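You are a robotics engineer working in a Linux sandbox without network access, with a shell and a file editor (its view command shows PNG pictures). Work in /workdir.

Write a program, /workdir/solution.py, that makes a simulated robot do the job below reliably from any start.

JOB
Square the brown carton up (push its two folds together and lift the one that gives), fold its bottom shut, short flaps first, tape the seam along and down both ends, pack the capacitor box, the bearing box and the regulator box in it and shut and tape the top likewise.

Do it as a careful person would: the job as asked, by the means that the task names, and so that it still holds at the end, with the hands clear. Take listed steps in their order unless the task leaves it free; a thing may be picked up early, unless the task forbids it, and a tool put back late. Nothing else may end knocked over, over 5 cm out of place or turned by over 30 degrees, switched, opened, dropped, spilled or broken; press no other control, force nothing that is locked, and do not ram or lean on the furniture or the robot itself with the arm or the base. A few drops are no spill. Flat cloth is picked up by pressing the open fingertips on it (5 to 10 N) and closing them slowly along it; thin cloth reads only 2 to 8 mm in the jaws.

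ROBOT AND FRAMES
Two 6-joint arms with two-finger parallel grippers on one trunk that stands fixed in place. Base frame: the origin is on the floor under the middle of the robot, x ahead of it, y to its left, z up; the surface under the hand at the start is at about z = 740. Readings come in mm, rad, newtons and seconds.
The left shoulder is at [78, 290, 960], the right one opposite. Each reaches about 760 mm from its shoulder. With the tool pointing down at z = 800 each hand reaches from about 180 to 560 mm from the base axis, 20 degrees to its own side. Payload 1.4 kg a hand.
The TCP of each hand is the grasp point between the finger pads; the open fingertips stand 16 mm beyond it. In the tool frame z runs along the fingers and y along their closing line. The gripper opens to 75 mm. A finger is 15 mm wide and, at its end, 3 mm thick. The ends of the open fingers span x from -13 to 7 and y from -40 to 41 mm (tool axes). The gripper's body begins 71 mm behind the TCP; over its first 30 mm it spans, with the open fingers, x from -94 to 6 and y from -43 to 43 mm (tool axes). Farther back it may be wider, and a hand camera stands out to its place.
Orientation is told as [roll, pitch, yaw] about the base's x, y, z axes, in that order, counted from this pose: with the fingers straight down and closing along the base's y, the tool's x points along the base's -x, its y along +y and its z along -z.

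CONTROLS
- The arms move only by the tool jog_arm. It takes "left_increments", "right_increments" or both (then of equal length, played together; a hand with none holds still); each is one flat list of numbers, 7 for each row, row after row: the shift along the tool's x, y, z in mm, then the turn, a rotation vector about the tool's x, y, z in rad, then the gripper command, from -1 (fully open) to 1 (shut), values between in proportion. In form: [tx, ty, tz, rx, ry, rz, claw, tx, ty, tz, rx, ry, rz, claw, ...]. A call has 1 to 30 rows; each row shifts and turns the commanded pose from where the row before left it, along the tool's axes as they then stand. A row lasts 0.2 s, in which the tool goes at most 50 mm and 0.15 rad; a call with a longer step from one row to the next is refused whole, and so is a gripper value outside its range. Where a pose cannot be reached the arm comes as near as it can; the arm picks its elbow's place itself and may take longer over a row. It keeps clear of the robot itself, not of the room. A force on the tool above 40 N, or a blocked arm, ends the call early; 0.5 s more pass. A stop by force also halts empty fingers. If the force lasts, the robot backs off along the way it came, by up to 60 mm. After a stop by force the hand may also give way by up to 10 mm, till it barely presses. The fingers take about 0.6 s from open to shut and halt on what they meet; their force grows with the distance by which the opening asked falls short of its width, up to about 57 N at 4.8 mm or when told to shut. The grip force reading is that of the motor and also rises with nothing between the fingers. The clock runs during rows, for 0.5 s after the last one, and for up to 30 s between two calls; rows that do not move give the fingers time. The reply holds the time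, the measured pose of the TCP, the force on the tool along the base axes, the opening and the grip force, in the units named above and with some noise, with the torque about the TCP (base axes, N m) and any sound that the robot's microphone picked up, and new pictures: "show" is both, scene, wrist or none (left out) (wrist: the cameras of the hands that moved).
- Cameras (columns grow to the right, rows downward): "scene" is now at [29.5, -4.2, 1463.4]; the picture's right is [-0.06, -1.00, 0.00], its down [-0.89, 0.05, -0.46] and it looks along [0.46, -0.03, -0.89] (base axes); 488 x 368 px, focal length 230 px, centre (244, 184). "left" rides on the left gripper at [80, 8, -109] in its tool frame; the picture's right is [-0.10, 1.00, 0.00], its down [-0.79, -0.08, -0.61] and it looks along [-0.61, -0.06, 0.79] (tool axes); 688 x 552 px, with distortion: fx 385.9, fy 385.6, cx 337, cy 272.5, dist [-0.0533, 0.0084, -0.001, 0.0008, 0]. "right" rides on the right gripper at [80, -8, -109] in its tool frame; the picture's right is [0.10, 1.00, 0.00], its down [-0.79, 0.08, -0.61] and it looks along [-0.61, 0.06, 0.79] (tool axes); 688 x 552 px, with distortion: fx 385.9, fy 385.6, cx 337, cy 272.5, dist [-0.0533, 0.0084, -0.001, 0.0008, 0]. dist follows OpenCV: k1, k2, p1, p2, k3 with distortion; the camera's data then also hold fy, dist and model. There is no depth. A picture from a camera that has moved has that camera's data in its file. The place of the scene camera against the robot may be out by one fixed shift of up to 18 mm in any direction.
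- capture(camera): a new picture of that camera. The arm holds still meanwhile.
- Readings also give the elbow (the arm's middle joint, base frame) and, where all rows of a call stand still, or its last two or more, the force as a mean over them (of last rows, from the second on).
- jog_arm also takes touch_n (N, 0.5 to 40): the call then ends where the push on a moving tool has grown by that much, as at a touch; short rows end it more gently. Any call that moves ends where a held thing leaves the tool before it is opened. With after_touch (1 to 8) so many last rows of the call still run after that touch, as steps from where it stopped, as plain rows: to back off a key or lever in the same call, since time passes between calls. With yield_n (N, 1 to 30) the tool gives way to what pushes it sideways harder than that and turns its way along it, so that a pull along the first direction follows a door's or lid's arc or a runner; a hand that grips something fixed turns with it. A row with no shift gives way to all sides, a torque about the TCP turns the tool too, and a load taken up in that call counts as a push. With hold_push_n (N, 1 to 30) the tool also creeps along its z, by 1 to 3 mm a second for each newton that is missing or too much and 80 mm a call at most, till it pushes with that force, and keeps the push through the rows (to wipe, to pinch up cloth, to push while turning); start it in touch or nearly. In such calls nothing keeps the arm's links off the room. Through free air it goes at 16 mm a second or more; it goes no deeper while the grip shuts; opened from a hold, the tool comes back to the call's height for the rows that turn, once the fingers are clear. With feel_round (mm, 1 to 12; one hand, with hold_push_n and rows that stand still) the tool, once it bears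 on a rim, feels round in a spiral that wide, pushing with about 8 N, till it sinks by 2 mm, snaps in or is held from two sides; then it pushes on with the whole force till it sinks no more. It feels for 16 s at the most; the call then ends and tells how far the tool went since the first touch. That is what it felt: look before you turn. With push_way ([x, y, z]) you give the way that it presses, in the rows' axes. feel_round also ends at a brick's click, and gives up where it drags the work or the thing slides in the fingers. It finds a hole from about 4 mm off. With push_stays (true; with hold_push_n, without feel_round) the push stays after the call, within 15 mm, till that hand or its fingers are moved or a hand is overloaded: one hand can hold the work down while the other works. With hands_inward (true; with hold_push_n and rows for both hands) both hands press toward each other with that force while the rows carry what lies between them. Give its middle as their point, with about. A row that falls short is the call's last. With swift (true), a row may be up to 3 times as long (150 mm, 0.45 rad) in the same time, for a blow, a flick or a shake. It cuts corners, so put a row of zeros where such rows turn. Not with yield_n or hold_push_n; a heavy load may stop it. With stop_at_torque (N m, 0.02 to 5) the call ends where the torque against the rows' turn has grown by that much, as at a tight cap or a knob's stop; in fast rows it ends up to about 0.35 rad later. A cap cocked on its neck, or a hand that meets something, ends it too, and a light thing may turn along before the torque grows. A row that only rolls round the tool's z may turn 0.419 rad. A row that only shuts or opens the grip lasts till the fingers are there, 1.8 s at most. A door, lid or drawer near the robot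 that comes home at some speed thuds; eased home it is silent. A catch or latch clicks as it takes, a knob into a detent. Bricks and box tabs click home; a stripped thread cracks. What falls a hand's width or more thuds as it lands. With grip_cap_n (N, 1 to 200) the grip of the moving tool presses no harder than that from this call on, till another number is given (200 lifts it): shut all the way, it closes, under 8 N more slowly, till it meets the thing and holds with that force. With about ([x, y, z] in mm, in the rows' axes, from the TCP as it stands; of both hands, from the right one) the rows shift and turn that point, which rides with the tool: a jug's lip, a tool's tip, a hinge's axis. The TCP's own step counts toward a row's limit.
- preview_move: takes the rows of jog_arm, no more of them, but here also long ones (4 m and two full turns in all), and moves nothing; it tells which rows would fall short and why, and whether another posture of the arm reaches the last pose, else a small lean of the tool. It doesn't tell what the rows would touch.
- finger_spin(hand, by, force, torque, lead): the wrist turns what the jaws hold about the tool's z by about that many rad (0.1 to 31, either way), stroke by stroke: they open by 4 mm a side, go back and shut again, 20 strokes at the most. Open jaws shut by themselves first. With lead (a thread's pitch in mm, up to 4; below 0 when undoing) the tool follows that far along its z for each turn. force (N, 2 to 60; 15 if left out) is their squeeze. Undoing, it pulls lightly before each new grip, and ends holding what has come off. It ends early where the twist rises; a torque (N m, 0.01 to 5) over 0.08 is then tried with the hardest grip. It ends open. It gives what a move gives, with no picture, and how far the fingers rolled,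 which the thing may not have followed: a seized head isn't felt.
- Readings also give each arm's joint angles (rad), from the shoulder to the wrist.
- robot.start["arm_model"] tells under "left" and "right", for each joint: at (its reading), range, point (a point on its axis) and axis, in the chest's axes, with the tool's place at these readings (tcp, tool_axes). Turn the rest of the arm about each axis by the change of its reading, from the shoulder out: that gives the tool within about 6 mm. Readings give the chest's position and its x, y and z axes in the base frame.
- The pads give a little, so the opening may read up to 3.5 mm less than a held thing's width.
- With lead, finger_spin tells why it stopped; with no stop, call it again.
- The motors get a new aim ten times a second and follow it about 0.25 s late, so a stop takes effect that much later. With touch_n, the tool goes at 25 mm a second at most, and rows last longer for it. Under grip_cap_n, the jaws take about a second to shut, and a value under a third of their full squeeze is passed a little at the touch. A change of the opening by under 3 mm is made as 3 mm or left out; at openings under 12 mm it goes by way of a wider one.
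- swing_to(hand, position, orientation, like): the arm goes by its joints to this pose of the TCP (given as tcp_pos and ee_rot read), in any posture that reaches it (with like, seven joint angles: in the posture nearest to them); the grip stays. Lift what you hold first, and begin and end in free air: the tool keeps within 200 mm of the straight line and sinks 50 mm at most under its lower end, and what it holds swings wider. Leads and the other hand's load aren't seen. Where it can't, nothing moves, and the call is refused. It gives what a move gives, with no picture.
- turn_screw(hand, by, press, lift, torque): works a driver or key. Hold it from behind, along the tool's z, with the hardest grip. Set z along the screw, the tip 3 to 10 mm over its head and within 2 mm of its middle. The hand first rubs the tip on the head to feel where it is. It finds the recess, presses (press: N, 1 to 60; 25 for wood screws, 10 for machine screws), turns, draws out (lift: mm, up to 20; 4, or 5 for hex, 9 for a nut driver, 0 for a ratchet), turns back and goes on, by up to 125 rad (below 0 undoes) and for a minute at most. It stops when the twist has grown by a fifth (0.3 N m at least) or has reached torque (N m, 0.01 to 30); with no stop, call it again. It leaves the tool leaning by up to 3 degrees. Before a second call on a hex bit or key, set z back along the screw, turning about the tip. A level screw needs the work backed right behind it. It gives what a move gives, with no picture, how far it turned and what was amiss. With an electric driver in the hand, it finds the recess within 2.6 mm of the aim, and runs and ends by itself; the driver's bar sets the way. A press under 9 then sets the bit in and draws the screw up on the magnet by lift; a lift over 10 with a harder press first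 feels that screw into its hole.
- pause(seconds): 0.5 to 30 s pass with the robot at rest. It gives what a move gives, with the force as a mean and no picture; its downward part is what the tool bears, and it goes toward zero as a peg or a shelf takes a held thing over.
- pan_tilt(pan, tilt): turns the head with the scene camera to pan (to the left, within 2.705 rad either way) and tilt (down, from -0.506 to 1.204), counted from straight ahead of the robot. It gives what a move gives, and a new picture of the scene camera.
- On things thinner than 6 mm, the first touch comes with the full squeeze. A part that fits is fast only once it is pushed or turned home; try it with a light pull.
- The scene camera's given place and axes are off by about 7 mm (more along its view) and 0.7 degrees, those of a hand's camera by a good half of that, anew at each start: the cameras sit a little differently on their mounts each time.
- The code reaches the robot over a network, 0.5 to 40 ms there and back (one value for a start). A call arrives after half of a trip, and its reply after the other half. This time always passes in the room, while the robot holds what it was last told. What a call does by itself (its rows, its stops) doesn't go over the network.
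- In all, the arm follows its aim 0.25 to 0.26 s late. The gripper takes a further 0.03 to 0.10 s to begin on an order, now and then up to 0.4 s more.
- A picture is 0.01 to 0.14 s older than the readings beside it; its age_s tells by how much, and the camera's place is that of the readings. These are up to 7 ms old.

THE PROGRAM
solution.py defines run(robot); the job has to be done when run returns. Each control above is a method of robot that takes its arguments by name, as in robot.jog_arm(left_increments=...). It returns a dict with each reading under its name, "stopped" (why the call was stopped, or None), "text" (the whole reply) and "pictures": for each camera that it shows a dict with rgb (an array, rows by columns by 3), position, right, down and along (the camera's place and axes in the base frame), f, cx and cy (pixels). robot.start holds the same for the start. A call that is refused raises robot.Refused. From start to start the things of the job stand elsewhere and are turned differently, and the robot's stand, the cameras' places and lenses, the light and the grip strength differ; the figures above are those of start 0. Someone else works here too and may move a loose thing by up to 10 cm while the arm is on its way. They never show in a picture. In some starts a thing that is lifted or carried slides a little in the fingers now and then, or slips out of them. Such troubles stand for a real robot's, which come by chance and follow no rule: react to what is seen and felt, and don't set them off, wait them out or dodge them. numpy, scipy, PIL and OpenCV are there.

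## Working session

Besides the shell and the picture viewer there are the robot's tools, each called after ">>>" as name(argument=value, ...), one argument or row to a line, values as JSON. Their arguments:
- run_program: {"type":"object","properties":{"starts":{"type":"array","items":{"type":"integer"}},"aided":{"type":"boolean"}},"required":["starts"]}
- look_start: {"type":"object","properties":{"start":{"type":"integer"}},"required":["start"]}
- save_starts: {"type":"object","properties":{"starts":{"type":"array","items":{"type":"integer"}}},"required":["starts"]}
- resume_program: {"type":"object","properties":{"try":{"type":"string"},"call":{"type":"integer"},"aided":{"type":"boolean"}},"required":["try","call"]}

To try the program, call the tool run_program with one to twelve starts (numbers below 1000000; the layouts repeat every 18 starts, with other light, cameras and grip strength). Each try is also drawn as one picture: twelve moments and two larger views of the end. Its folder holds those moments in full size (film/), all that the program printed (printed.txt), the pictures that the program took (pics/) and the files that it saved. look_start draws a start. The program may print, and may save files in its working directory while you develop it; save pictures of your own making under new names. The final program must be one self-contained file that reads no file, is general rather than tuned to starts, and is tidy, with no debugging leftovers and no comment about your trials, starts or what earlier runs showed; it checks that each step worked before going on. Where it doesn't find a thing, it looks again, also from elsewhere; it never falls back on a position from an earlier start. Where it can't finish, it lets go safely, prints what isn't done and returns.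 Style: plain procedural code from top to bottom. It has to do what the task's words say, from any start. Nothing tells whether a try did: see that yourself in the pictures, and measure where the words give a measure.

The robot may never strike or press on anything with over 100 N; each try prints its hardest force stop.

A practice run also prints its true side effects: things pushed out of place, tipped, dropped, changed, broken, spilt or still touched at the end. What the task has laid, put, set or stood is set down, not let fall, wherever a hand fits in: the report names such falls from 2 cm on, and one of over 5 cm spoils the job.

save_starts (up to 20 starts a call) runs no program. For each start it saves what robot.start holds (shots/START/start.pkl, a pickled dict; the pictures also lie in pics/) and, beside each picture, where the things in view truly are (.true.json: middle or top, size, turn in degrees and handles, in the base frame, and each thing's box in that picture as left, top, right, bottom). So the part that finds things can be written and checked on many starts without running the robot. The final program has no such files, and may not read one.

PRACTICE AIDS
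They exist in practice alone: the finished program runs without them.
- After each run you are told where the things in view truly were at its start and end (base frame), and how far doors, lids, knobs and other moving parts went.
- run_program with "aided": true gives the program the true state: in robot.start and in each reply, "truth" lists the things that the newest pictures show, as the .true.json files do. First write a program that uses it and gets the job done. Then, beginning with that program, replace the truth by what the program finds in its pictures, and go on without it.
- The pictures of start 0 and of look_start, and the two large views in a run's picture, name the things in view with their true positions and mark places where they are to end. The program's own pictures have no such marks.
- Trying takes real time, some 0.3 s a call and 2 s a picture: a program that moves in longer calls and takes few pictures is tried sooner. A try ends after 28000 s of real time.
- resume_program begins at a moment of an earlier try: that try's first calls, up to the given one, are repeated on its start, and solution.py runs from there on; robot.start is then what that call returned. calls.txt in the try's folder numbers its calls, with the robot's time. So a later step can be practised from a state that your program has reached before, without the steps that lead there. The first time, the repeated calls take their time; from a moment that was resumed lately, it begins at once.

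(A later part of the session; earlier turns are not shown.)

```bash
cd /workdir; sed -n 1,480p src/c_job.py
```

```text
# ---------------------------------------------------------------- the small boxes

def carton_walls():
    """Place, direction and size of each wall of the standing carton, as high as its flaps rise."""
    carton, (along, across) = state["carton"], carton_axes()
    height = rim_height() - TABLE + FLAP * np.cos(rad(min(carton["flaps"].values())))
    return [(carton["at"] + side * offset / 2, carton["yaw"], (*size, height)) for side in (1, -1)
            for offset, size in ((LENGTH * along, (BOARD, WIDTH)), (WIDTH * across, (LENGTH, BOARD)))
            if carton["stance"] != "lying"]


def on_end(size):
    return size[2] > 2 * size[1]


def box_grasp(name, like=None):
    """Pose and span of a grasp within reach and clear of other things: upright, or aslant to lay a box flat."""
    place, yaw, size = state["boxes"][name]
    tilts = {tilt: abs(tilt) for tilt in range(-40, 31, 10)} | ({-50: -100} if on_end(size) else {})
    obstacles = [AROUND_TRUNK] + carton_walls() + [box for other, box in state["boxes"].items() if other != name]
    choices = []
    for quarter, tilt, twist in itertools.product(range(4), tilts, (0, -12, 12)):
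        span = size[1 - quarter % 2]
        along = turn((yaw + quarter * np.pi / 2 + rad(twist)) * Z) @ X
        R = axes(blend(-Z, along, -tilt), along)
        pose = place + max(12, size[2] - 18) * Z - (5 + tilt / 5) * along, R
        if span < 55 and reachable("left", pose, 0.13):
            spheres = hand_spheres("left", pose, span + 25)
            room = min([clearance(spheres, *obstacle) for obstacle in obstacles] + [12])
            cost = tilts[tilt] + 2 * abs(twist) + 1.5 * span - 5 * room + abs(solve_arm("left", pose)[0][5])
            choices.append((cost + (0 if like is None else 90 * np.linalg.norm(turn_between(like, R))), pose, span))
    return min(choices, key=lambda choice: choice[0])[1:] if choices else None


def above(hand, pose, height):
    return leaned_into_reach(hand, shifted(pose, height * Z))


def at_carton(place, distance):
    return state["carton"]["stance"] != "lying" and np.linalg.norm((place - state["carton"]["at"])[:2]) < distance


def clear_above(hand, pose, height):
    """The pose raised by a height, or over the flaps where it is in or next to the standing carton."""
    return above(hand, pose, max(height, TABLE + 230 - pose[0][2]) if at_carton(pose[0], 200) else height)


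def draw_nearer(hand, top, way, force):
    """Drags a thing that no grasp reaches along a way, with the fingertips on its top."""
    out = unit(outward(hand, top))
    pose = leaned_into_reach(hand, (top + 5 * out, axes(-Z, -out)), -force * Z)
    move({hand: route(hand, above(hand, pose, 50))}, opening=15)
    move({hand: [loaded(hand, pose, -force * Z), loaded(hand, shifted(pose, way), force * (0.4 * unit(way) - Z)),
                 shifted(pose, way + 60 * Z)]}, step=15)
    step_aside(hand)


def take_box(name):
    """Picks a box up with the left hand and notes the grasp in the box's own frame."""
    for _ in range(3):
        if not box_grasp(name):
            place, _, size = state["boxes"][name]
            draw_nearer("left", place + size * Z, -90 * unit(outward("left", place)), 3)
            locate_boxes()
    grasp, expected = box_grasp(name), state["boxes"][name][0]
    require(grasp, f"the {name} cannot be reached")
    move({"left": route("left", clear_above("left", grasp[0], 100)) + [above("left", grasp[0], 55)]}, opening=75)
    seen = box_in(look("left"), name)
    if not seen:
        move({"left": [clear_above("left", shifted(grasp[0], shift * Y), 150) for shift in (0, 60)]})
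        seen = box_in(look("left"), name)
    require(seen and np.linalg.norm(seen[0] - expected) < 30, f"the {name} was moved")
    state["boxes"][name] = seen

    # What the camera tells holds only while the wrist stays turned as it is.
    pose, span = box_grasp(name, grasp[0][1]) or grasp
    spare = 12 if at_carton(pose[0], 90) else 25
    move({"left": route("left", above("left", pose, 45)) + [pose]}, step=25, opening=span + spare)
    settle("left", pose, 4)
    shift = (box_in(look("left"), name) or seen)[0] - seen[0]
    note("again", shift.round())
    require(np.linalg.norm(shift) < 20 and pose_of("left")[0][2] < pose[0][2] + 9,
            f"the {name} is not between the fingers")
    state["maybe fallen"].add(name)
    take_hold("left", name, span, BOX_GRIP, leeway=14)
    note("held", name)
    place, yaw, size = state["boxes"].pop(name)
    tip, R = turn(-yaw * Z) @ (pose_of("left")[0] - place), turn(-yaw * Z) @ pose[1]
    if R[2, 0] > np.sin(rad(45)):
        laying = axes(blend(-Z, X, -40), X)
        size, tip, R = BOXES[name], laying @ R.T @ (tip - size * Z / 2) + BOXES[name] * Z / 2, laying
    state["box in hand"] = name, size, tip, R
    move({"left": [clear_above("left", pose_of("left"), 80)]})


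def release_box(spare):
    grip("left", min(75, gap_of("left") + spare), grip_cap_n=200)
    name, size, _, _ = state.pop("box in hand")
    if size == BOXES[name]:
        state["maybe fallen"].discard(name)


def stock_place():
    """A free place on the table to the left of the work."""
    def merit(place):
        room = min([np.linalg.norm(place - box[0]) for box in state["boxes"].values()] + [105])
        return room + 3 * min(inside_table(place), 45)

    return max((vec(x, y, TABLE) for x in range(280, 510, 10) for y in np.arange(STOCK_EDGE + 20, 420, 10)), key=merit)


def stock_box():
    """Sets the box in the hand down at a free place, with its length pointing ahead."""
    name, size, tip, R = state["box in hand"]
    place, now = stock_place(), solve_arm("left", state["aim"]["left"])[0]
    choices = []
    for yaw in rad(np.arange(0, 360, 15)):
        pose = place + turn(yaw * Z) @ tip - 2 * Z, turn(yaw * Z) @ R
        fits = reachable("left", pose, 0.12) and reachable("left", shifted(pose, 50 * Z), 0.12)
        travel = abs(solve_arm("left", pose)[0] - now).max()
        choices.append((3 * abs(np.sin(yaw)) + 0.3 * travel - 10 * fits, yaw, pose))
    _, yaw, pose = min(choices, key=lambda choice: choice[0])
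    if at_carton(pose_of("left")[0], 200):
        step_aside("left")
    move({"left": route("left", above("left", pose, 70)) + [shifted(pose, rise * Z) for rise in range(40, -1, -10)]})
    release_box(22)
    move({"left": [above("left", pose, 80)]})
    state["boxes"][name] = place, yaw, size


def boxes_in_the_way(leeway):
    locate_boxes()
    return [name for name, ((x, y, _), _, size) in sorted(state["boxes"].items(), key=lambda item: -item[1][0][1])
            if y < STOCK_EDGE - leeway or np.hypot(x - 60, y - 300) > 470 + leeway or on_end(size)]


def clear_work_place(leeway=0):
    """Lays the boxes flat to the left of the work, where they can be taken from straight above."""
    for name in boxes_in_the_way(leeway):
        take_box(name)
        stock_box()
    step_aside("left")
    require(not boxes_in_the_way(leeway + 10), "a box is still in the way")


# ---------------------------------------------------------------- opening the carton

def carton_axes():
    """Level directions: along the carton to the right, and across it away from the robot."""
    along = turn(state["carton"]["yaw"] * Z) @ X
    return along, np.cross(Z, along)


def poker(hand, point, along, lean, force=0 * Z):
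    """The aim for shut fingers that lean along the carton and push with their tip at the point."""
    pose = point, axes(blend(-Z, along, lean), np.cross(along, Z))
    return loaded(hand, leaned_into_reach(hand, pose, force), force)


def at_folds(middle, along, spare, height, force=0.0, press=0.0):
    left, right = (middle + reach * along + height * Z for reach in (-LENGTH / 2 - spare, LENGTH / 2 + WIDTH + spare))
    return {"left": poker("left", left, along, 10, force * along - press * Z),
            "right": poker("right", right, along, 0, -force * along - press / 2 * Z)}


def together(*stations):
    return {hand: [station[hand] for station in stations] for hand in stations[0]}


def slide_flat():
    """Takes the flat carton between two fingertips at its folds and slides it in front of the robot."""
    middle, (along, _) = state["carton"]["at"], carton_axes()
    goal = vec(444, -44, TABLE)
    move({hand: route(hand, pose) for hand, pose in at_folds(middle, along, 16, 70).items()}, opening=0)
    move(together(at_folds(middle, along, 16, 22)))
    confirm_carton()
    move(together(at_folds(middle, along, 16, -2, 0, 4)), step=7)
    move(together(*(at_folds(middle + t * (goal - middle), unit(along * (1 - t) - Y * t), 0, -2, 7, 4)
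                    for t in (0, 0, 0.2, 0.4, 0.6, 0.8, 1))), step=15)
    lags = {hand: (goal - pose_of(hand)[0]) * X for hand in SIDE}
    move({hand: [at_folds(goal + lags[hand], -Y, 0, -2, 7, 4)[hand]] for hand in SIDE}, step=15)
    state["carton"].update(at=goal, yaw=-np.pi / 2)


def square_up():
    """Pushes the two folds together and lifts the right one over, past square, so that the creases keep."""
    look_at_carton()
    if state["carton"]["skew"] > rad(40):
        return
    slide_flat()
    along, stop, start = -Y, pose_of("left")[0], pose_of("right")[0]

    def station(force, angle, lean, other=-15, spare=0):
        fold = start + WIDTH * (blend(along, Z, angle) - along) + (spare + state["opening"]["right"] / 2) * along
        return {"left": poker("left", stop, along, lean, force * along - 5 * Z),
                "right": poker("right", fold, along, other, force * unit(stop - fold) - 4 * (angle < 2) * Z)}

    def span_after(*stations):
        move(together(*(station(*numbers) for numbers in stations)), step=10, spin=0.07)
        note("span", np.linalg.norm(pose_of("left")[0] - pose_of("right")[0]) - gap_of("right") / 2)
        return np.linalg.norm(pose_of("left")[0] - pose_of("right")[0]) - gap_of("right") / 2

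    # Leaning, with its outer fingertip on the table, the right hand has the inner one at the very crease.
    for opening in (13, 9, 16, 12, 6):
        move(together(station(0, 1, 10, -10, 3), station(0, 3, 10, -25, 14)), step=20)
        grip("right", opening)
        require(span_after((0, 1, 10, -25, 12), (6, 1, 10, -25)) > LENGTH + WIDTH - 25, "the folds were missed")
        flat = span_after((7, 22, 10, -25))
        span_after((24, 22, 10, -25))
        if span_after((8, 22, 12, -25), (8, 32, 18, -20)) < flat - 7:
            break
        span_after((6, 1, 10, -25))
    else:
        require(False, "the folds did not give")

    # The fold is led straight toward the other one, or the fingertip would slide off the wall and between the flaps.
    along = unit((pose_of("right")[0] - pose_of("left")[0]) * (1, 1, 0))
    span_after((6, 38, 30), (4, 45, 40), (3, 60, 50), (2, 75, 62), *((3, angle, 62) for angle in (90, 105, 120, 132)))
    last = station(0, 68, 45, -10, 12)
    away = {"left": poker("left", stop - 40 * along + 70 * Z, along, 30),
            "right": poker("right", last["right"][0] + 50 * along + 40 * Z, along, 0)}
    move(together(station(0, 110, 62), station(0, 90, 62), station(0, 75, 55), last, away), step=20, spin=0.1)
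    step_aside("left", "right")

    look_at_carton()
    require(state["carton"]["skew"] > rad(40), "the carton did not open")


def tip_carton(stance, goal, yaw):
    """Pinches the upper near flap of the lying carton and stands the carton on its far side."""
    carton, (along, across) = state["carton"], carton_axes()
    wall = WIDTH * blend(along, Z, np.degrees(carton["skew"]))
    start = carton["at"] + wall + 5 * Z - 89 * across
    R = axes(blend(across, -Z, 8), along)
    move({"right": route("right", (start - 30 * across + 130 * Z, R))
          + [(start - 52 * across + height * Z, R) for height in (60, 10)]}, opening=75)
    confirm_carton()
    move({"right": [(start, R)]}, step=20)
    take_hold("right", "flap", BOARD)
    edge = carton["at"] + (HEIGHT / 2 + (FLAP if stance == "inverted" else BOARD / 2)) * across
    foot = goal - turn(-np.pi / 2 * along) @ wall / 2 - BOARD * across

    def tipped(angle, lag=0):
        way = min(angle / 70, 1)
        pivot = edge + way * (foot - edge) + (12 * np.sin(np.pi * way) + 6 * np.sin(2 * rad(angle))) * Z
        swing = turn(way * (yaw - carton["yaw"]) * Z)
        tip = pivot + turn(-rad(angle) * along) @ (start - edge)
        return goal + swing @ (tip - goal), swing @ turn(-rad(angle - lag) * along) @ R

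    move({"right": [tipped(angle) for angle in (14, 28, 42, 56, 70)]}, step=25, spin=0.1)
    carton.update(stance=stance, at=goal, yaw=yaw)
    move({"right": [tipped(80, 4), tipped(90, 14)]}, step=12)
    note("tipped")
    grip("right", 60)
    move({"right": [shifted(tipped(90, 35), 80 * Z)]})
    step_aside("right")


def stand_up(stance, goal, yaw):
    carton = state["carton"]
    if carton["stance"] == "lying":
        look_at_carton()
        if not carton_near(TIPPING_SITE, 35):
            slide_carton(TIPPING_SITE)
        tip_carton(stance, goal, yaw)
    look_at_carton()
    if np.linalg.norm(carton["at"] - goal) > 55:
        carton["stance"] = "lying"
    require(carton["stance"] == stance, "the carton does not stand")


def lead_carton(path, step, twist=0.0):
    """Takes the carton between two fingertips on its end walls and leads their midpoint along (place, direction)s."""
    def station(middle, yaw, force, spare=0, rise=0):
        along, aims = turn(yaw * Z) @ X, {}
        for hand, side in SIDE.items():
            tip = middle - side * (LENGTH / 2 + BOARD + spare) * along + rise * Z
            aims[hand] = poker(hand, tip, turn(side * twist * Z) @ along, side * 38, side * force * along)
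        return aims

    first, last = path[0], path[-1]
    over, beside = station(*first, 0, 45, 90), station(*first, 0, 25)
    move({hand: route(hand, over[hand], beside[hand]) for hand in SIDE}, opening=0)
    confirm_carton()
    move(together(station(*first, 0), station(*first, 8)), step=10)
    move(together(*(station(*numbers, 8) for numbers in path), station(*last, 0), station(*last, 0, 25)),
         step=step, spin=0.1)
    move({hand: route(hand, station(*last, 0, 45, 90)[hand], aside(hand)) for hand in SIDE})


def slide_carton(site):
    look_at_carton()
    lying, far_end = state["carton"]["stance"] == "lying", seam_top() + LENGTH / 2 * carton_axes()[0]
    if not lying and np.linalg.norm(outward("right", far_end)) > 550 and tape_shown() > 0.5:
        draw_nearer("right", seam_top(), 120 * unit(site["at"] - state["carton"]["at"]), 5)
        look_at_carton()
    at, yaw, skew = (state["carton"][name] for name in ("at", "yaw", "skew"))
    up = (rim_height() - TABLE - 35) * (Z + lying * carton_axes()[0] / np.tan(skew))
    lead_carton([(at + way * (site["at"] - at) + up, yaw + way * (site["yaw"] - yaw))
                 for way in np.linspace(0, 1, 5)], 20)
    look_at_carton()
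    require(carton_near(site, 25), "the carton did not come along")


def carton_near(site, limit):
    carton = state["carton"]
    return np.linalg.norm(carton["at"] - site["at"]) < limit and abs(carton["yaw"] - site["yaw"]) < limit / 150


# ---------------------------------------------------------------- flaps

def rim_height():
    """Height of the long flaps' hinges on the side that is up."""
    return TABLE + HEIGHT + (FLAP if state["carton"]["stance"] == "inverted" else BOARD / 2)


def long_hinge(side):
    """Middle of the hinge of the far (side 1) or the near (side -1) long flap."""
    carton, (along, across) = state["carton"], carton_axes()
    wall = WIDTH * blend(along, across, np.degrees(carton["skew"]))
    return carton["at"] + side * (wall + BOARD * across) / 2 + (rim_height() - TABLE) * Z


def hold_near_flap(holder):
    """Pinches the near long flap and slides the carton to the work place by it. Returns the hand's pose."""
    def hold(hinge, toward):
        return hinge - HOLD_BACK * toward + 48 * Z, axes(toward - Z, -toward)

    look_at_carton()
    carton, toward = state["carton"], SIDE[holder] * carton_axes()[0]
    pinch = hold(long_hinge(-1), toward)
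    move({holder: route(holder, shifted(pinch, 70 * Z - 30 * toward)) + [shifted(pinch, 55 * Z)]}, opening=70)
    confirm_carton()
    move({holder: [pinch]}, step=28)
    take_hold(holder, "long flap", BOARD)
    carton.update(at=WORK_PLACE, yaw=-np.pi / 2)
    pinch = hold(WORK_PLACE + (rim_height() - TABLE) * Z - (WIDTH + BOARD) / 2 * X, -SIDE[holder] * Y)
    move({holder: [pinch, loaded(holder, pinch, -4 * Z)]}, step=20)
    carton.update(carton_in(look("scene")) or {})
    return pinch


def spread_far_flap(hand, hinge, R):
    """Bends the far long flap outward with a fingertip, above a point on its hinge."""
    across = carton_axes()[1]

    def at(angle, rise=0, force=0):
        return loaded(hand, (hinge + 55 * blend(Z, across, angle) + rise * Z, R), force * across)

    move({hand: [above(hand, state["aim"][hand], 25), at(-35, 65)]}, opening=0)
    move({hand: [at(-35), at(0), at(28, force=3)]}, step=15)
    move({hand: [at(-20), at(-20, 60)]}, step=25)


def fold_short_flap(holder, pusher, tilt):
    """One hand holds the carton; the other pushes the short flap on its side as far past shut as it goes."""
    pinch = hold_near_flap(holder)
    carton, (along, across) = state["carton"], carton_axes()
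    out, loose = SIDE[holder] * along, not carton["floor"] and carton["flaps"]["right"] < LOCKING_FOLD
    hinge = long_hinge(-1) + (LENGTH + BOARD) / 2 * out + (WIDTH + BOARD) / 2 * across - BOARD * Z

    # A loose carton is pushed close to the held wall, so that the flap folds before the walls skew.
    def push(angle):
        outward = blend(out, Z, max(angle, 0))
        tip = hinge + PUSH_RADIUS * (np.cos(rad(max(angle, 0))) * Z - np.sin(rad(angle)) * out) + 4 * outward
        nearer = np.interp(angle, (25, 65, 120), (20 + (16 + state["push correction"]) * loose, 20, 8))
        facing = blend(out, -across, np.interp(angle, (25, 65), (8 * loose, 0)))
        return tip - nearer * across, axes(blend(-Z, -facing, np.interp(angle, (10, 100, 165), (45, 33, 3))), facing)

    # The long flap is held leaning outward, or it would bar the short one.
    def hold(force):
        R = turn(rad(tilt) * along)
        return loaded(holder, (pinch[0] + 48 * (R @ Z - Z), R @ pinch[1]), force)

    move({pusher: route(pusher, shifted(push(-60), 40 * out + 10 * Z)) + [push(-55)], holder: [hold(-4 * Z)]})
    hinge += carton_offset(pusher)[0]
    move({pusher: [push(-14)]}, step=12, opening=45)
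    if loose:
        hinge += edge_offset(look(pusher), hinge + 45 * Z - (WIDTH / 2 + BOARD + 2) * across, -across)
        move({pusher: [push(-13)]})
        settle(pusher, push(-13))
    reach = hinge - pose_of(holder)[0]
    angle, force, radial, stalls = -5.0, 1.5, 0.0, 0
    while angle < 175 and stalls < (1 if angle > 145 else 5):
        goal = min(angle + 14, 185)
        press = force * blend(out, Z, max(angle, 0))
        state["opening"][pusher] = np.interp(goal, (50, 85), (45, 15))
        move({pusher: [loaded(pusher, push(goal), radial * blend(Z, -out, angle) - press)],
              holder: [hold(0.8 * press * (1, 1, 0) - 4 * Z)]}, step=12)
        hinge[:2] = (pose_of(holder)[0] + reach)[:2]
        arm = pose_of(pusher)[0] - 4 * blend(out, Z, max(angle, 0)) - hinge
        reached = 90 - np.degrees(np.arctan2(arm[2], -arm @ out))
        note("F %.1f %.1f angle %.0f r %.0f" % (force, radial, reached, np.hypot(arm @ out, arm[2])))
        force = np.clip(force + 0.1 * (goal + 3 - reached), 0, 10)
        radial = np.clip(0.7 * radial + 0.15 * (PUSH_RADIUS - np.hypot(arm @ out, arm[2])), -3, 3)
        angle, stalls = max(angle, reached), (stalls + 1) * (reached < angle + 3)
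    note("folded", pusher, round(angle), tilt)
    back = [push(a) for a in np.linspace(angle, min(angle, 75), 4)]
    move({pusher: back + [shifted(push(min(angle, 60)), 30 * Z + 60 * out)], holder: [hold(-2 * Z)]}, step=25)

    # A short flap that hardly moves is barred by a far flap that leans in.
    if angle < 25:
        spread_far_flap(pusher, hinge - 55 * out + (WIDTH + BOARD) / 2 * across, push(100)[1])
        note("spread")
    move({holder: [pinch]})
    grip(holder, 45)
    move({holder: [shifted(pinch, 65 * Z)]})
    step_aside("left", "right")

    # A push that ends halfway has only skewed the loose walls, and the next one keeps closer to the held wall.
    if loose and angle < 130:
        state["push correction"] = np.clip(state["push correction"] + (6 if angle > 58 else -4), -8, 14)
    else:
        carton["flaps"][pusher] = min(max(carton["flaps"][pusher], KEPT_FOLD * angle), 90)


def fold_short_flaps():
    """Folds the right short flap till it holds the carton square, then both far enough past shut to stay level."""
    flaps = state["carton"]["flaps"]
    for tilt in (5, 5, 5, 9, 9, 9, 12):
        holder, pusher = ("left", "right") if flaps["right"] < max(LOCKING_FOLD, flaps["left"]) else ("right", "left")
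        if flaps[pusher] < 83:
            fold_short_flap(holder, pusher, tilt)
            look_at_carton()
            if abs(state["carton"]["skew"] - np.pi / 2) > rad(13):
                flaps.update(left=0.0, right=10.0)
    require(min(flaps["left"], flaps["right"]) > 77, "a short flap does not stay folded")


def flap_pinch(side, depth, radius, angle):
    """The left hand at the left end of a long flap that is bent by an angle."""
    along, across = carton_axes()
    up = blend(Z, -side * across, angle)
    swing = turn(max(rad(-88) - state["carton"]["yaw"], 0) * Z)
    return long_hinge(side) + (depth - LENGTH / 2) * along + radius * up, swing @ axes(along - 0.35 * up, -up)


def roll_long_flap(side, depth, radius):
    """Slides the carton by the pinched flap and rolls that over its hinge, or back up where it does not go down."""
    carton, pinch = state["carton"], partial(flap_pinch, side, depth, radius)
    state["holding"].add("left")
    carton.update(FAR_CREASE_SITE if side > 0 else TAPE_SITE)
    along = carton_axes()[0]
    carton["at"] = carton["at"] + max(PINCH_DEPTH - depth, 0) * along
    move({"left": [pinch(2)]}, step=20, spin=0.08)
    bearing = long_hinge(side) - 30 * along
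    move({"left": [loaded("left", pinch(angle), -7 * Z, bearing, side * min(angle / 40, 0.35) * along)
                   for angle in (3, 3, 10, 20, 35, 50, 65, 82)]}, step=10, spin=0.1)
    note("rolled", np.degrees(turn_between(pinch(82)[1], pose_of("left")[1])))
    if np.linalg.norm(turn_between(pinch(82)[1], pose_of("left")[1])) > rad(10) or gap_of("left") > BOARD + 1:
        move({"left": [pinch(angle) for angle in (50, 25, 0, -15, 0)]}, step=12)
        return 0.0
    ask("pause", seconds=6)
    move({"left": [pinch(65), pinch(CREASED)]}, step=12)
    return CREASED


def crease_long_flap(name):
    """Pinches the left end of a long flap and folds it down, so that it stays leaning over the carton."""
    look_at_carton()
    flaps, side = state["carton"]["flaps"], 1 if name == "far" else -1
    if flaps[name]:
        return
    if clearance(hand_spheres("left", flap_pinch(side, -30, 60, 0), 70), *TRUNK) < 25:
        rest_gun()
        slide_carton(FAR_CREASE_SITE)
    move({"left": route("left", flap_pinch(side, -40, 100, 0)) + [flap_pinch(side, -30, 60, 0)]}, opening=70)
    confirm_carton()

    # Fingers that miss the flap go deeper; those that butt on the other flap's edge take it nearer to its hinge.
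    depth, radius = PINCH_DEPTH, 52
    for _ in range(3):
        move({"left": [flap_pinch(side, depth, radius, 0)]}, step=20)
        if grip("left", 0, grip_cap_n=200) < 1:
            grip("left", 75)
            depth += 13
            continue
        flaps[name] = roll_long_flap(side, depth, radius)
```

```bash
cd /workdir; sed -n 481,800p src/c_job.py
```

```text
        grip("left", 30)
        if flaps[name]:
            break
        depth, radius = depth - 6, 46
    move({"left": [shifted(flap_pinch(side, -27, 60, flaps[name]), 8 * X)]})
    require(flaps[name], f"the {name} long flap did not fold")


# ---------------------------------------------------------------- the tape gun

def gun_grasp(place, yaw):
    return place + turn(yaw * Z) @ GUN_GRASP[0], turn(yaw * Z) @ GUN_GRASP[1]


def gun_near(place, yaw):
    return np.linalg.norm((state["gun"][0] - place)[:2]) < 32 and abs(wrapped(heading(state["gun"][1]) - yaw)) < rad(13)


def handle_of(G):
    """Where the resting gun is taken, in its own frame: farther back where the roll stands high before the fingers."""
    return GUN_HANDLE - 25 * X * (G[2, 0] > 0.05)


def lead_gun(path):
    """Takes the resting gun by its handle at the first pose, leads it through the others and lets go."""
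    move({"right": route("right", above("right", path[0], 130)) + [above("right", path[0], 75)]}, opening=62)
    offset = gun_offset()
    path = [shifted(pose, offset + max(TABLE + 10 - pose[0][2], 0) * Z) for pose in path]
    move({"right": [shifted(path[0], 40 * Z), path[0]]}, step=20)
    note("at handle", (pose_of("right")[0] - path[0][0]).round(), np.degrees(turn_between(path[0][1], pose_of("right")[1])).round())
    take_hold("right", "tape gun's handle", 36, leeway=19)
    move({"right": [loaded("right", pose, 3 * Z) for pose in path] + path[-1:]}, step=20, spin=0.1)
    grip("right", 70)
    back = shifted(path[-1], -40 * path[-1][1][:, 2])
    move({"right": [above("right", back, height) for height in (10, 60)]})
    step_aside("right")


def clear_of_roll(pose):
    (place, G), spheres = state["gun"], hand_spheres("right", pose, 30)
    x, y, z = ((spheres[:, :3] - place) @ G - GUN_HUB).T
    room = np.hypot(np.maximum(np.hypot(x, y) - 55, 0), np.maximum(abs(z) - GUN_HALF, 0)) - spheres[:, 3]
    return all(room > 0.11 * np.linalg.norm(spheres[:, :3] - pose[0], axis=1))


def shift_gun(goal, goal_yaw):
    """Slides the gun to a place and turns it toward a direction as far as the wrist allows, or draws it nearer."""
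    place, G = state["gun"]
    shift, hub, choices = (goal - place) * (1, 1, 0), place + G @ GUN_HUB, []
    for lean, way, share in itertools.product((0, -10, 10, -20, 20), (1, -1), np.linspace(0, 1, 9)):
        path = []
        for t in np.linspace(0, 1, 6):
            swing = turn(t * share * wrapped(goal_yaw - heading(G)) * Z)
            handle = place + t * (shift + 12 * unit(shift)) + swing @ G @ handle_of(G)
            out = outward("right", handle)
            pointing = blend(-Z, unit(out), lean + np.interp(np.linalg.norm(out), (460, 680), (0, 50)))
            path.append((handle + 15 * pointing, axes(pointing, way * swing @ G @ X * (1, 1, 0))))
        if clear_of_roll(path[0]) and all(reachable("right", pose, 0.04) for pose in path):
            room = min(clearance(hand_spheres("right", pose, 75), *AROUND_TRUNK) for pose in path)
            choices.append((share - abs(lean) / 25 - max(30 - room, 0) / 15, path))
    if choices:
        lead_gun(max(choices, key=lambda choice: choice[0])[1])
    else:
        way = ((340, -480, 0) - hub) * (1, 1, 0)
        draw_nearer("right", hub + (hub[2] - TABLE) * Z, way * min(90 / np.linalg.norm(way), 1), 10)


def roll_gun_over():
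    """Rolls the gun about its handle, away from the carton: from its face onto its edge, or off its edge."""
    place, G = state["gun"]
    axis, path = unit(G @ X * (1, 1, 0)), []
    start = axes(blend(-Z, axis, 15 + 25 * max(-G[2, 0], 0)), -axis)
    for angle in rad(np.linspace(0, 72 if G[2, 2] < -0.5 else 54, 7)):
        origin, rolled = resting_gun(turn(angle * axis) @ G, (*(place + 20 * angle * axis)[:2], 0))
        R = turn(angle * axis) @ start
        path.append((origin + rolled @ handle_of(G) + 10 * R[:, 2], R))
    lead_gun(path)


def bring_gun(site):
    """Gets the gun to lie right side up at a site."""
    for _ in range(10):
        locate_gun()
        face_up = state["gun"][1][2, 2] > 0.5
        goal = site if face_up else GUN_ROLLING_SITE
        if not gun_near(*goal):
            shift_gun(*goal)
        elif face_up:
            return
        else:
            roll_gun_over()
    raise RuntimeError("the tape gun does not come to its place")


def carrying_gun(pose, force=0 * Z):
    """The aim that holds the gun at the hand's pose and presses its roller with a force."""
    G = pose[1] @ state["gun in hand"][1].T
    origin = pose[0] - G @ state["gun in hand"][0]
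    moment = np.cross(G @ (ROLLER - GUN_BALANCE), force) / 1000
    return loaded("right", pose, GUN_WEIGHT * Z + force, origin + G @ GUN_BALANCE, moment)


def gun_aim(roller, along, lean, force=0 * Z):
    """The aim for the gun upright on its roller, with its handle leaning against the carton's direction."""
    down = blend(-Z, along, lean)
    G = axes(np.cross(down, blend(along, Z, lean)), down)
    tip, R = state["gun in hand"]
    return carrying_gun((roller + G @ (tip - ROLLER), G @ R), force)


def gun_waiting(height=45):
    return gun_aim(vec(450, -485, TABLE + height), turn(rad(-70) * Z) @ X, 0)


def gun_spheres(pose):
    spheres = np.array([(*GUN_HUB + 30 * blend(X, Y, angle), 30) for angle in range(0, 360, 45)]
                       + [(x, y, z, 13) for x, y in ((141, -50), (125, -24)) for z in (-17, 17)])
    return np.c_[pose[0] + (spheres[:, :3] - state["gun in hand"][0]) @ GUN_GRASP[1] @ pose[1].T, spheres[:, 3]]


def gun_detour(aim, way, margin):
    """The aim, raised off the table and shifted one way till the gun passes the carton, and whether it then does."""
    carton, spheres = state["carton"], gun_spheres(shifted(aim, -40 * Z))
    bulk = LENGTH + 10, WIDTH + 10, rim_height() - TABLE + FLAP * np.cos(rad(min(carton["flaps"].values())))
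    detour = max(TABLE + 30 - (spheres[:, 2] - spheres[:, 3]).min(), 0) * Z
    while clearance(spheres + (*detour, 0), carton["at"], carton["yaw"], bulk) < 35:
        if not reachable("right", shifted(aim, detour + 10 * way), margin):
            return shifted(aim, detour), False
        detour += 10 * way
    return shifted(aim, detour), True


def gun_rising(pose):
    """Aims that turn the gun from lying to upright: low over the table and round the carton, or else over it."""
    first, last = carrying_gun(shifted(pose, 50 * Z)), gun_waiting()
    postures = np.linspace(solve_arm("right", first)[0], solve_arm("right", last)[0], 11)[1:-1]
    for way, margin in ((blend(X, -Y, 50), 0.15), (Z, -0.1)):
        aims, passes = zip(*(gun_detour(arm_chain("right", q)[-1], way, margin) for q in postures))
        if all(passes):
            break
    return [first, *aims, last]


def take_gun():
    if "right" in state["holding"]:
        return
    bring_gun(GUN_REST)
    pose = gun_grasp(state["gun"][0], heading(state["gun"][1]))
    move({"right": route("right", shifted(pose, 100 * Z)) + [shifted(pose, 70 * Z)]}, opening=60)
    pose = shifted(pose, gun_offset())
    move({"right": [shifted(pose, 55 * Z), pose]}, step=20)
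    settle("right", pose)
    take_hold("right", "tape gun's handle", 23)
    state["gun in hand"] = GUN_GRASP
    note("gun held")
    move({"right": [carrying_gun(shifted(pose, 10 * Z))] + gun_rising(pose)}, step=30)


def rest_gun():
    if "right" in state["holding"]:
        pose = gun_grasp(*GUN_REST)
        state["gun in hand"] = state["gun in hand"][0], GUN_GRASP[1]
        move({"right": gun_rising(pose)[::-1]}, step=30)
        move({"right": [carrying_gun(shifted(pose, 20 * Z)), pose]}, step=12)
        grip("right", 60)
        del state["gun in hand"]
        move({"right": [shifted(pose, 100 * Z)]})
        step_aside("right")
    bring_gun(GUN_REST)


def return_gun():
    bring_gun(state["gun home"])


# ---------------------------------------------------------------- taping

def seam_top():
    return state["carton"]["at"] + (rim_height() + BOARD / 2 - TABLE) * Z


def roller_at():
    """Where the readings put the roller: along the seam, across it and above it."""
    (tip, R), (grasp, Q) = pose_of("right"), state["gun in hand"]
    return turn(-state["carton"]["yaw"] * Z) @ (tip + R @ Q.T @ (ROLLER - grasp) - seam_top())


def roll(*stations):
    """Runs the roller through stations: place along the seam, height over it, lean, and the push both ways.

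    The roller is steered back onto the last station in those directions in which it does not bear on the carton.
    """
    along, (place, height, _, push, press) = carton_axes()[0], stations[-1]
    goal, free = vec(place, 0, height), vec(0, 0.5, not press) if push or press else np.ones(3)
    frame, heard = turn(state["carton"]["yaw"] * Z), ""
    for way in (stations, stations[-1:], stations[-1:]):
        aims = [gun_aim(seam_top() + frame @ (state["steering"] + (place, 0, height)), along, lean,
                        push * along - press * Z) for place, height, lean, push, press in way]
        heard += move({"right": aims}, step=10)
        error = free * (goal - roller_at())
        state["steering"] = np.clip(state["steering"] + 0.7 * error, -35, 35)
        note("roll", np.round(stations[-1]), state["steering"].round(), heard)
        if abs(error).max() < 5:
            break
    return heard


def long_flap_shape(side, angle):
    along, across = carton_axes()
    board = prism(itertools.product((-LENGTH / 2, LENGTH / 2), (-BOARD / 2, BOARD / 2)), 0, FLAP)
    return "card", long_hinge(side) + board @ vec(along, across, blend(Z, -side * across, angle))


def seam_offset():
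    """Where the left camera sees the seam. Gaping long flaps stand out against the dark gap between the short ones."""
    view = look("left")
    middle = seam_top() + vec(*itertools.product(np.linspace(-60, 60, 15), repeat=2)) @ carton_axes()
    angle = CREASED if np.sum(sample(view, likeness(view, "shade"), middle)) > 0.04 * len(middle) else 90.0
    state["carton"]["flaps"].update(near=angle, far=angle)
    gap = seam_top() + vec(*itertools.product((FLAP - LENGTH / 2, LENGTH / 2 - FLAP), (-70, 70))) @ carton_axes()
    shape = known_carton() + [("shade", gap), long_flap_shape(1, angle), long_flap_shape(-1, angle)]
    return offset_in(view, "left", "carton", shape, 40)


def flap_stands(view, side):
    """A long flap that a finger has missed fills the space above the top beside the left hand."""
    beside = vec(*itertools.product(range(60, 101, 4), range(0, 37, 4))) @ vec(side * carton_axes()[1], Z)
    filled = sample(view, np.maximum(likeness(view, "card"), likeness(view, "shade")), pose_of("left")[0] + beside)
    note("filled", side, float(np.sum(filled) / len(beside)))
    return np.sum(filled) > 0.6 * len(beside)


def press_flaps():
    """Comes down astride both long flaps with the open left hand and holds them shut."""
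    carton, (along, across) = state["carton"], carton_axes()
    spot = seam_top() - 40 * along
    R = above("left", (spot, axes(along - Z, -along)), 90)[1]
    move({"left": route("left", (spot - 90 * along + 105 * Z, R)) + [(spot - 35 * along + 95 * Z, R)]}, opening=75)
    confirm_carton()
    shift, twist = seam_offset()
    spot += shift - shift @ along * along + (state["seam correction"] - 2) * across
    R = turn(turn_between(np.eye(3), twist) @ along * along) @ R
    move({"left": [(spot + 84 * Z, R)]}, step=20)
    settle("left", (spot + 84 * Z, R))

    # The jaws close as the flaps go down, so that the fingertips need not slide on them.
    for height, force, opening in ((44, 1, 75), (38, 2.5, 62), (30, 4, 52), (18, 7, 45), (0, 18, 42)):
        move({"left": [loaded("left", (spot + height * Z, R), force * (0.1 * along - Z))]}, step=12, opening=opening)
    note("pressed", turn(-carton["yaw"] * Z) @ (pose_of("left")[0] - spot))
    spot -= carton["at"]
    carton.update(carton_in(look("scene"), flaps=SHUT) or {})

    # After a miss, the next try keeps more to that side.
    view, tip = look("left"), pose_of("left")[0]
    near, far = (int(flap_stands(view, side)) for side in (-1, 1))
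    state["seam correction"] = 7 * (far - near)
    off = abs(vec(across, Z) @ (tip - carton["at"] - spot)).max()
    require(near + far == 0 and off < 15, "the long flaps did not shut")


def sight_gun():
    """Measures how the gun sits in the fingers."""
    view, (tip, R) = look("scene"), pose_of("right")
    G = R @ state["gun in hand"][1].T
    seated, slid = ((grasp, *displacement(view, gun_shape(view, tip - G @ grasp, G), tip))
                    for grasp in (GUN_GRASP[0], GUN_GRASP[0] - 70 * X))
    grasp, shift, twist, share = slid if slid[3] > seated[3] + 0.04 else seated
    G = twist @ G
    state["gun in hand"] = grasp - G.T @ shift, G.T @ R
    note("sighted", share)
    require(share > 0.18 and not gun_has_slid(), "the tape gun does not sit in the hand as it was taken")


def gun_has_slid():
    return "gun in hand" in state and (GUN_GRASP[0] - state["gun in hand"][0]) @ X > 40


def sight_roller():
    """Measures where the roller is on the half-taped seam, and moves the carton's place to match."""
    view, carton, (tip, R), (grasp, Q) = look("scene"), state["carton"], pose_of("right"), state["gun in hand"]
    top = seam_top()[2]
    strip = prism(itertools.product((-60, LENGTH / 2 + BOARD), (-24, 24)), top, top)

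    def shape(numbers):
        x, y, yaw = numbers[:3]
        G = turn(numbers[5:]) @ R @ Q.T
        return (carton_shape(carton, (x, y, yaw, carton["skew"])) + [("tape", strip @ turn(yaw * Z).T + (x, y, 0))]
                + gun_shape(view, vec(*numbers[3:5], top + 12) - G @ ROLLER, G))

    guess = vec(*carton["at"][:2], carton["yaw"], *(tip + R @ Q.T @ (ROLLER - grasp))[:2], 0, 0, 0)
    numbers = fit(view, shape, guess, (7, 7, 0.04, 7, 7, 0.06, 0.06, 0.06), 0.0005)[0]
    seen = vec(*numbers[3:5] - numbers[:2], 0) @ turn(numbers[2] * Z)
    note("sighted", "roller", seen[:2].round(), roller_at()[:2].round())
    carton["at"] = carton["at"] + np.clip(roller_at() - seen, -20, 20)[:2] @ carton_axes()


def feel_far_wall():
    """Corrects the carton's place by the roller that bears on its far end wall."""
    error = roller_at()[0] - 121
    require(abs(error) < 30, "the far end wall was missed")
    state["carton"]["at"] = state["carton"]["at"] + error * carton_axes()[0]


def start_tape():
    """Sticks the tape low on the far end wall and rolls it up and onto the seam."""
    (along, _), top = carton_axes(), seam_top()
    move({"right": [gun_waiting(top[2] - TABLE), gun_aim(top + 160 * along + 5 * Z, along, -8)]})
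    sight_gun()
    state["steering"] = np.zeros(3)
    roll((155, -58, -10, 0, 0))
    first = roll((135, -58, -10, 0, 0), (120, -58, -10, -3.5, 0))
    feel_far_wall()
    first += roll((121, -58, -10, -6, 0), (121, -50, -10, -6, 0), (121, -40, -10, -6, 0))
    feel_far_wall()
    heard = roll((121, -30, -9, -6, 0), (121, -20, -7, -6, 0), (121, -18, -6, -2, 0))

    # The roller climbs in small steps till it slips in over the corner, and then dabs its way over the flaps' ends.
    for height in range(-12, 31, 6):
        heard += roll((117 - height / 3, height, -4, -1.8, 0))
        if roller_at()[0] < 100:
```

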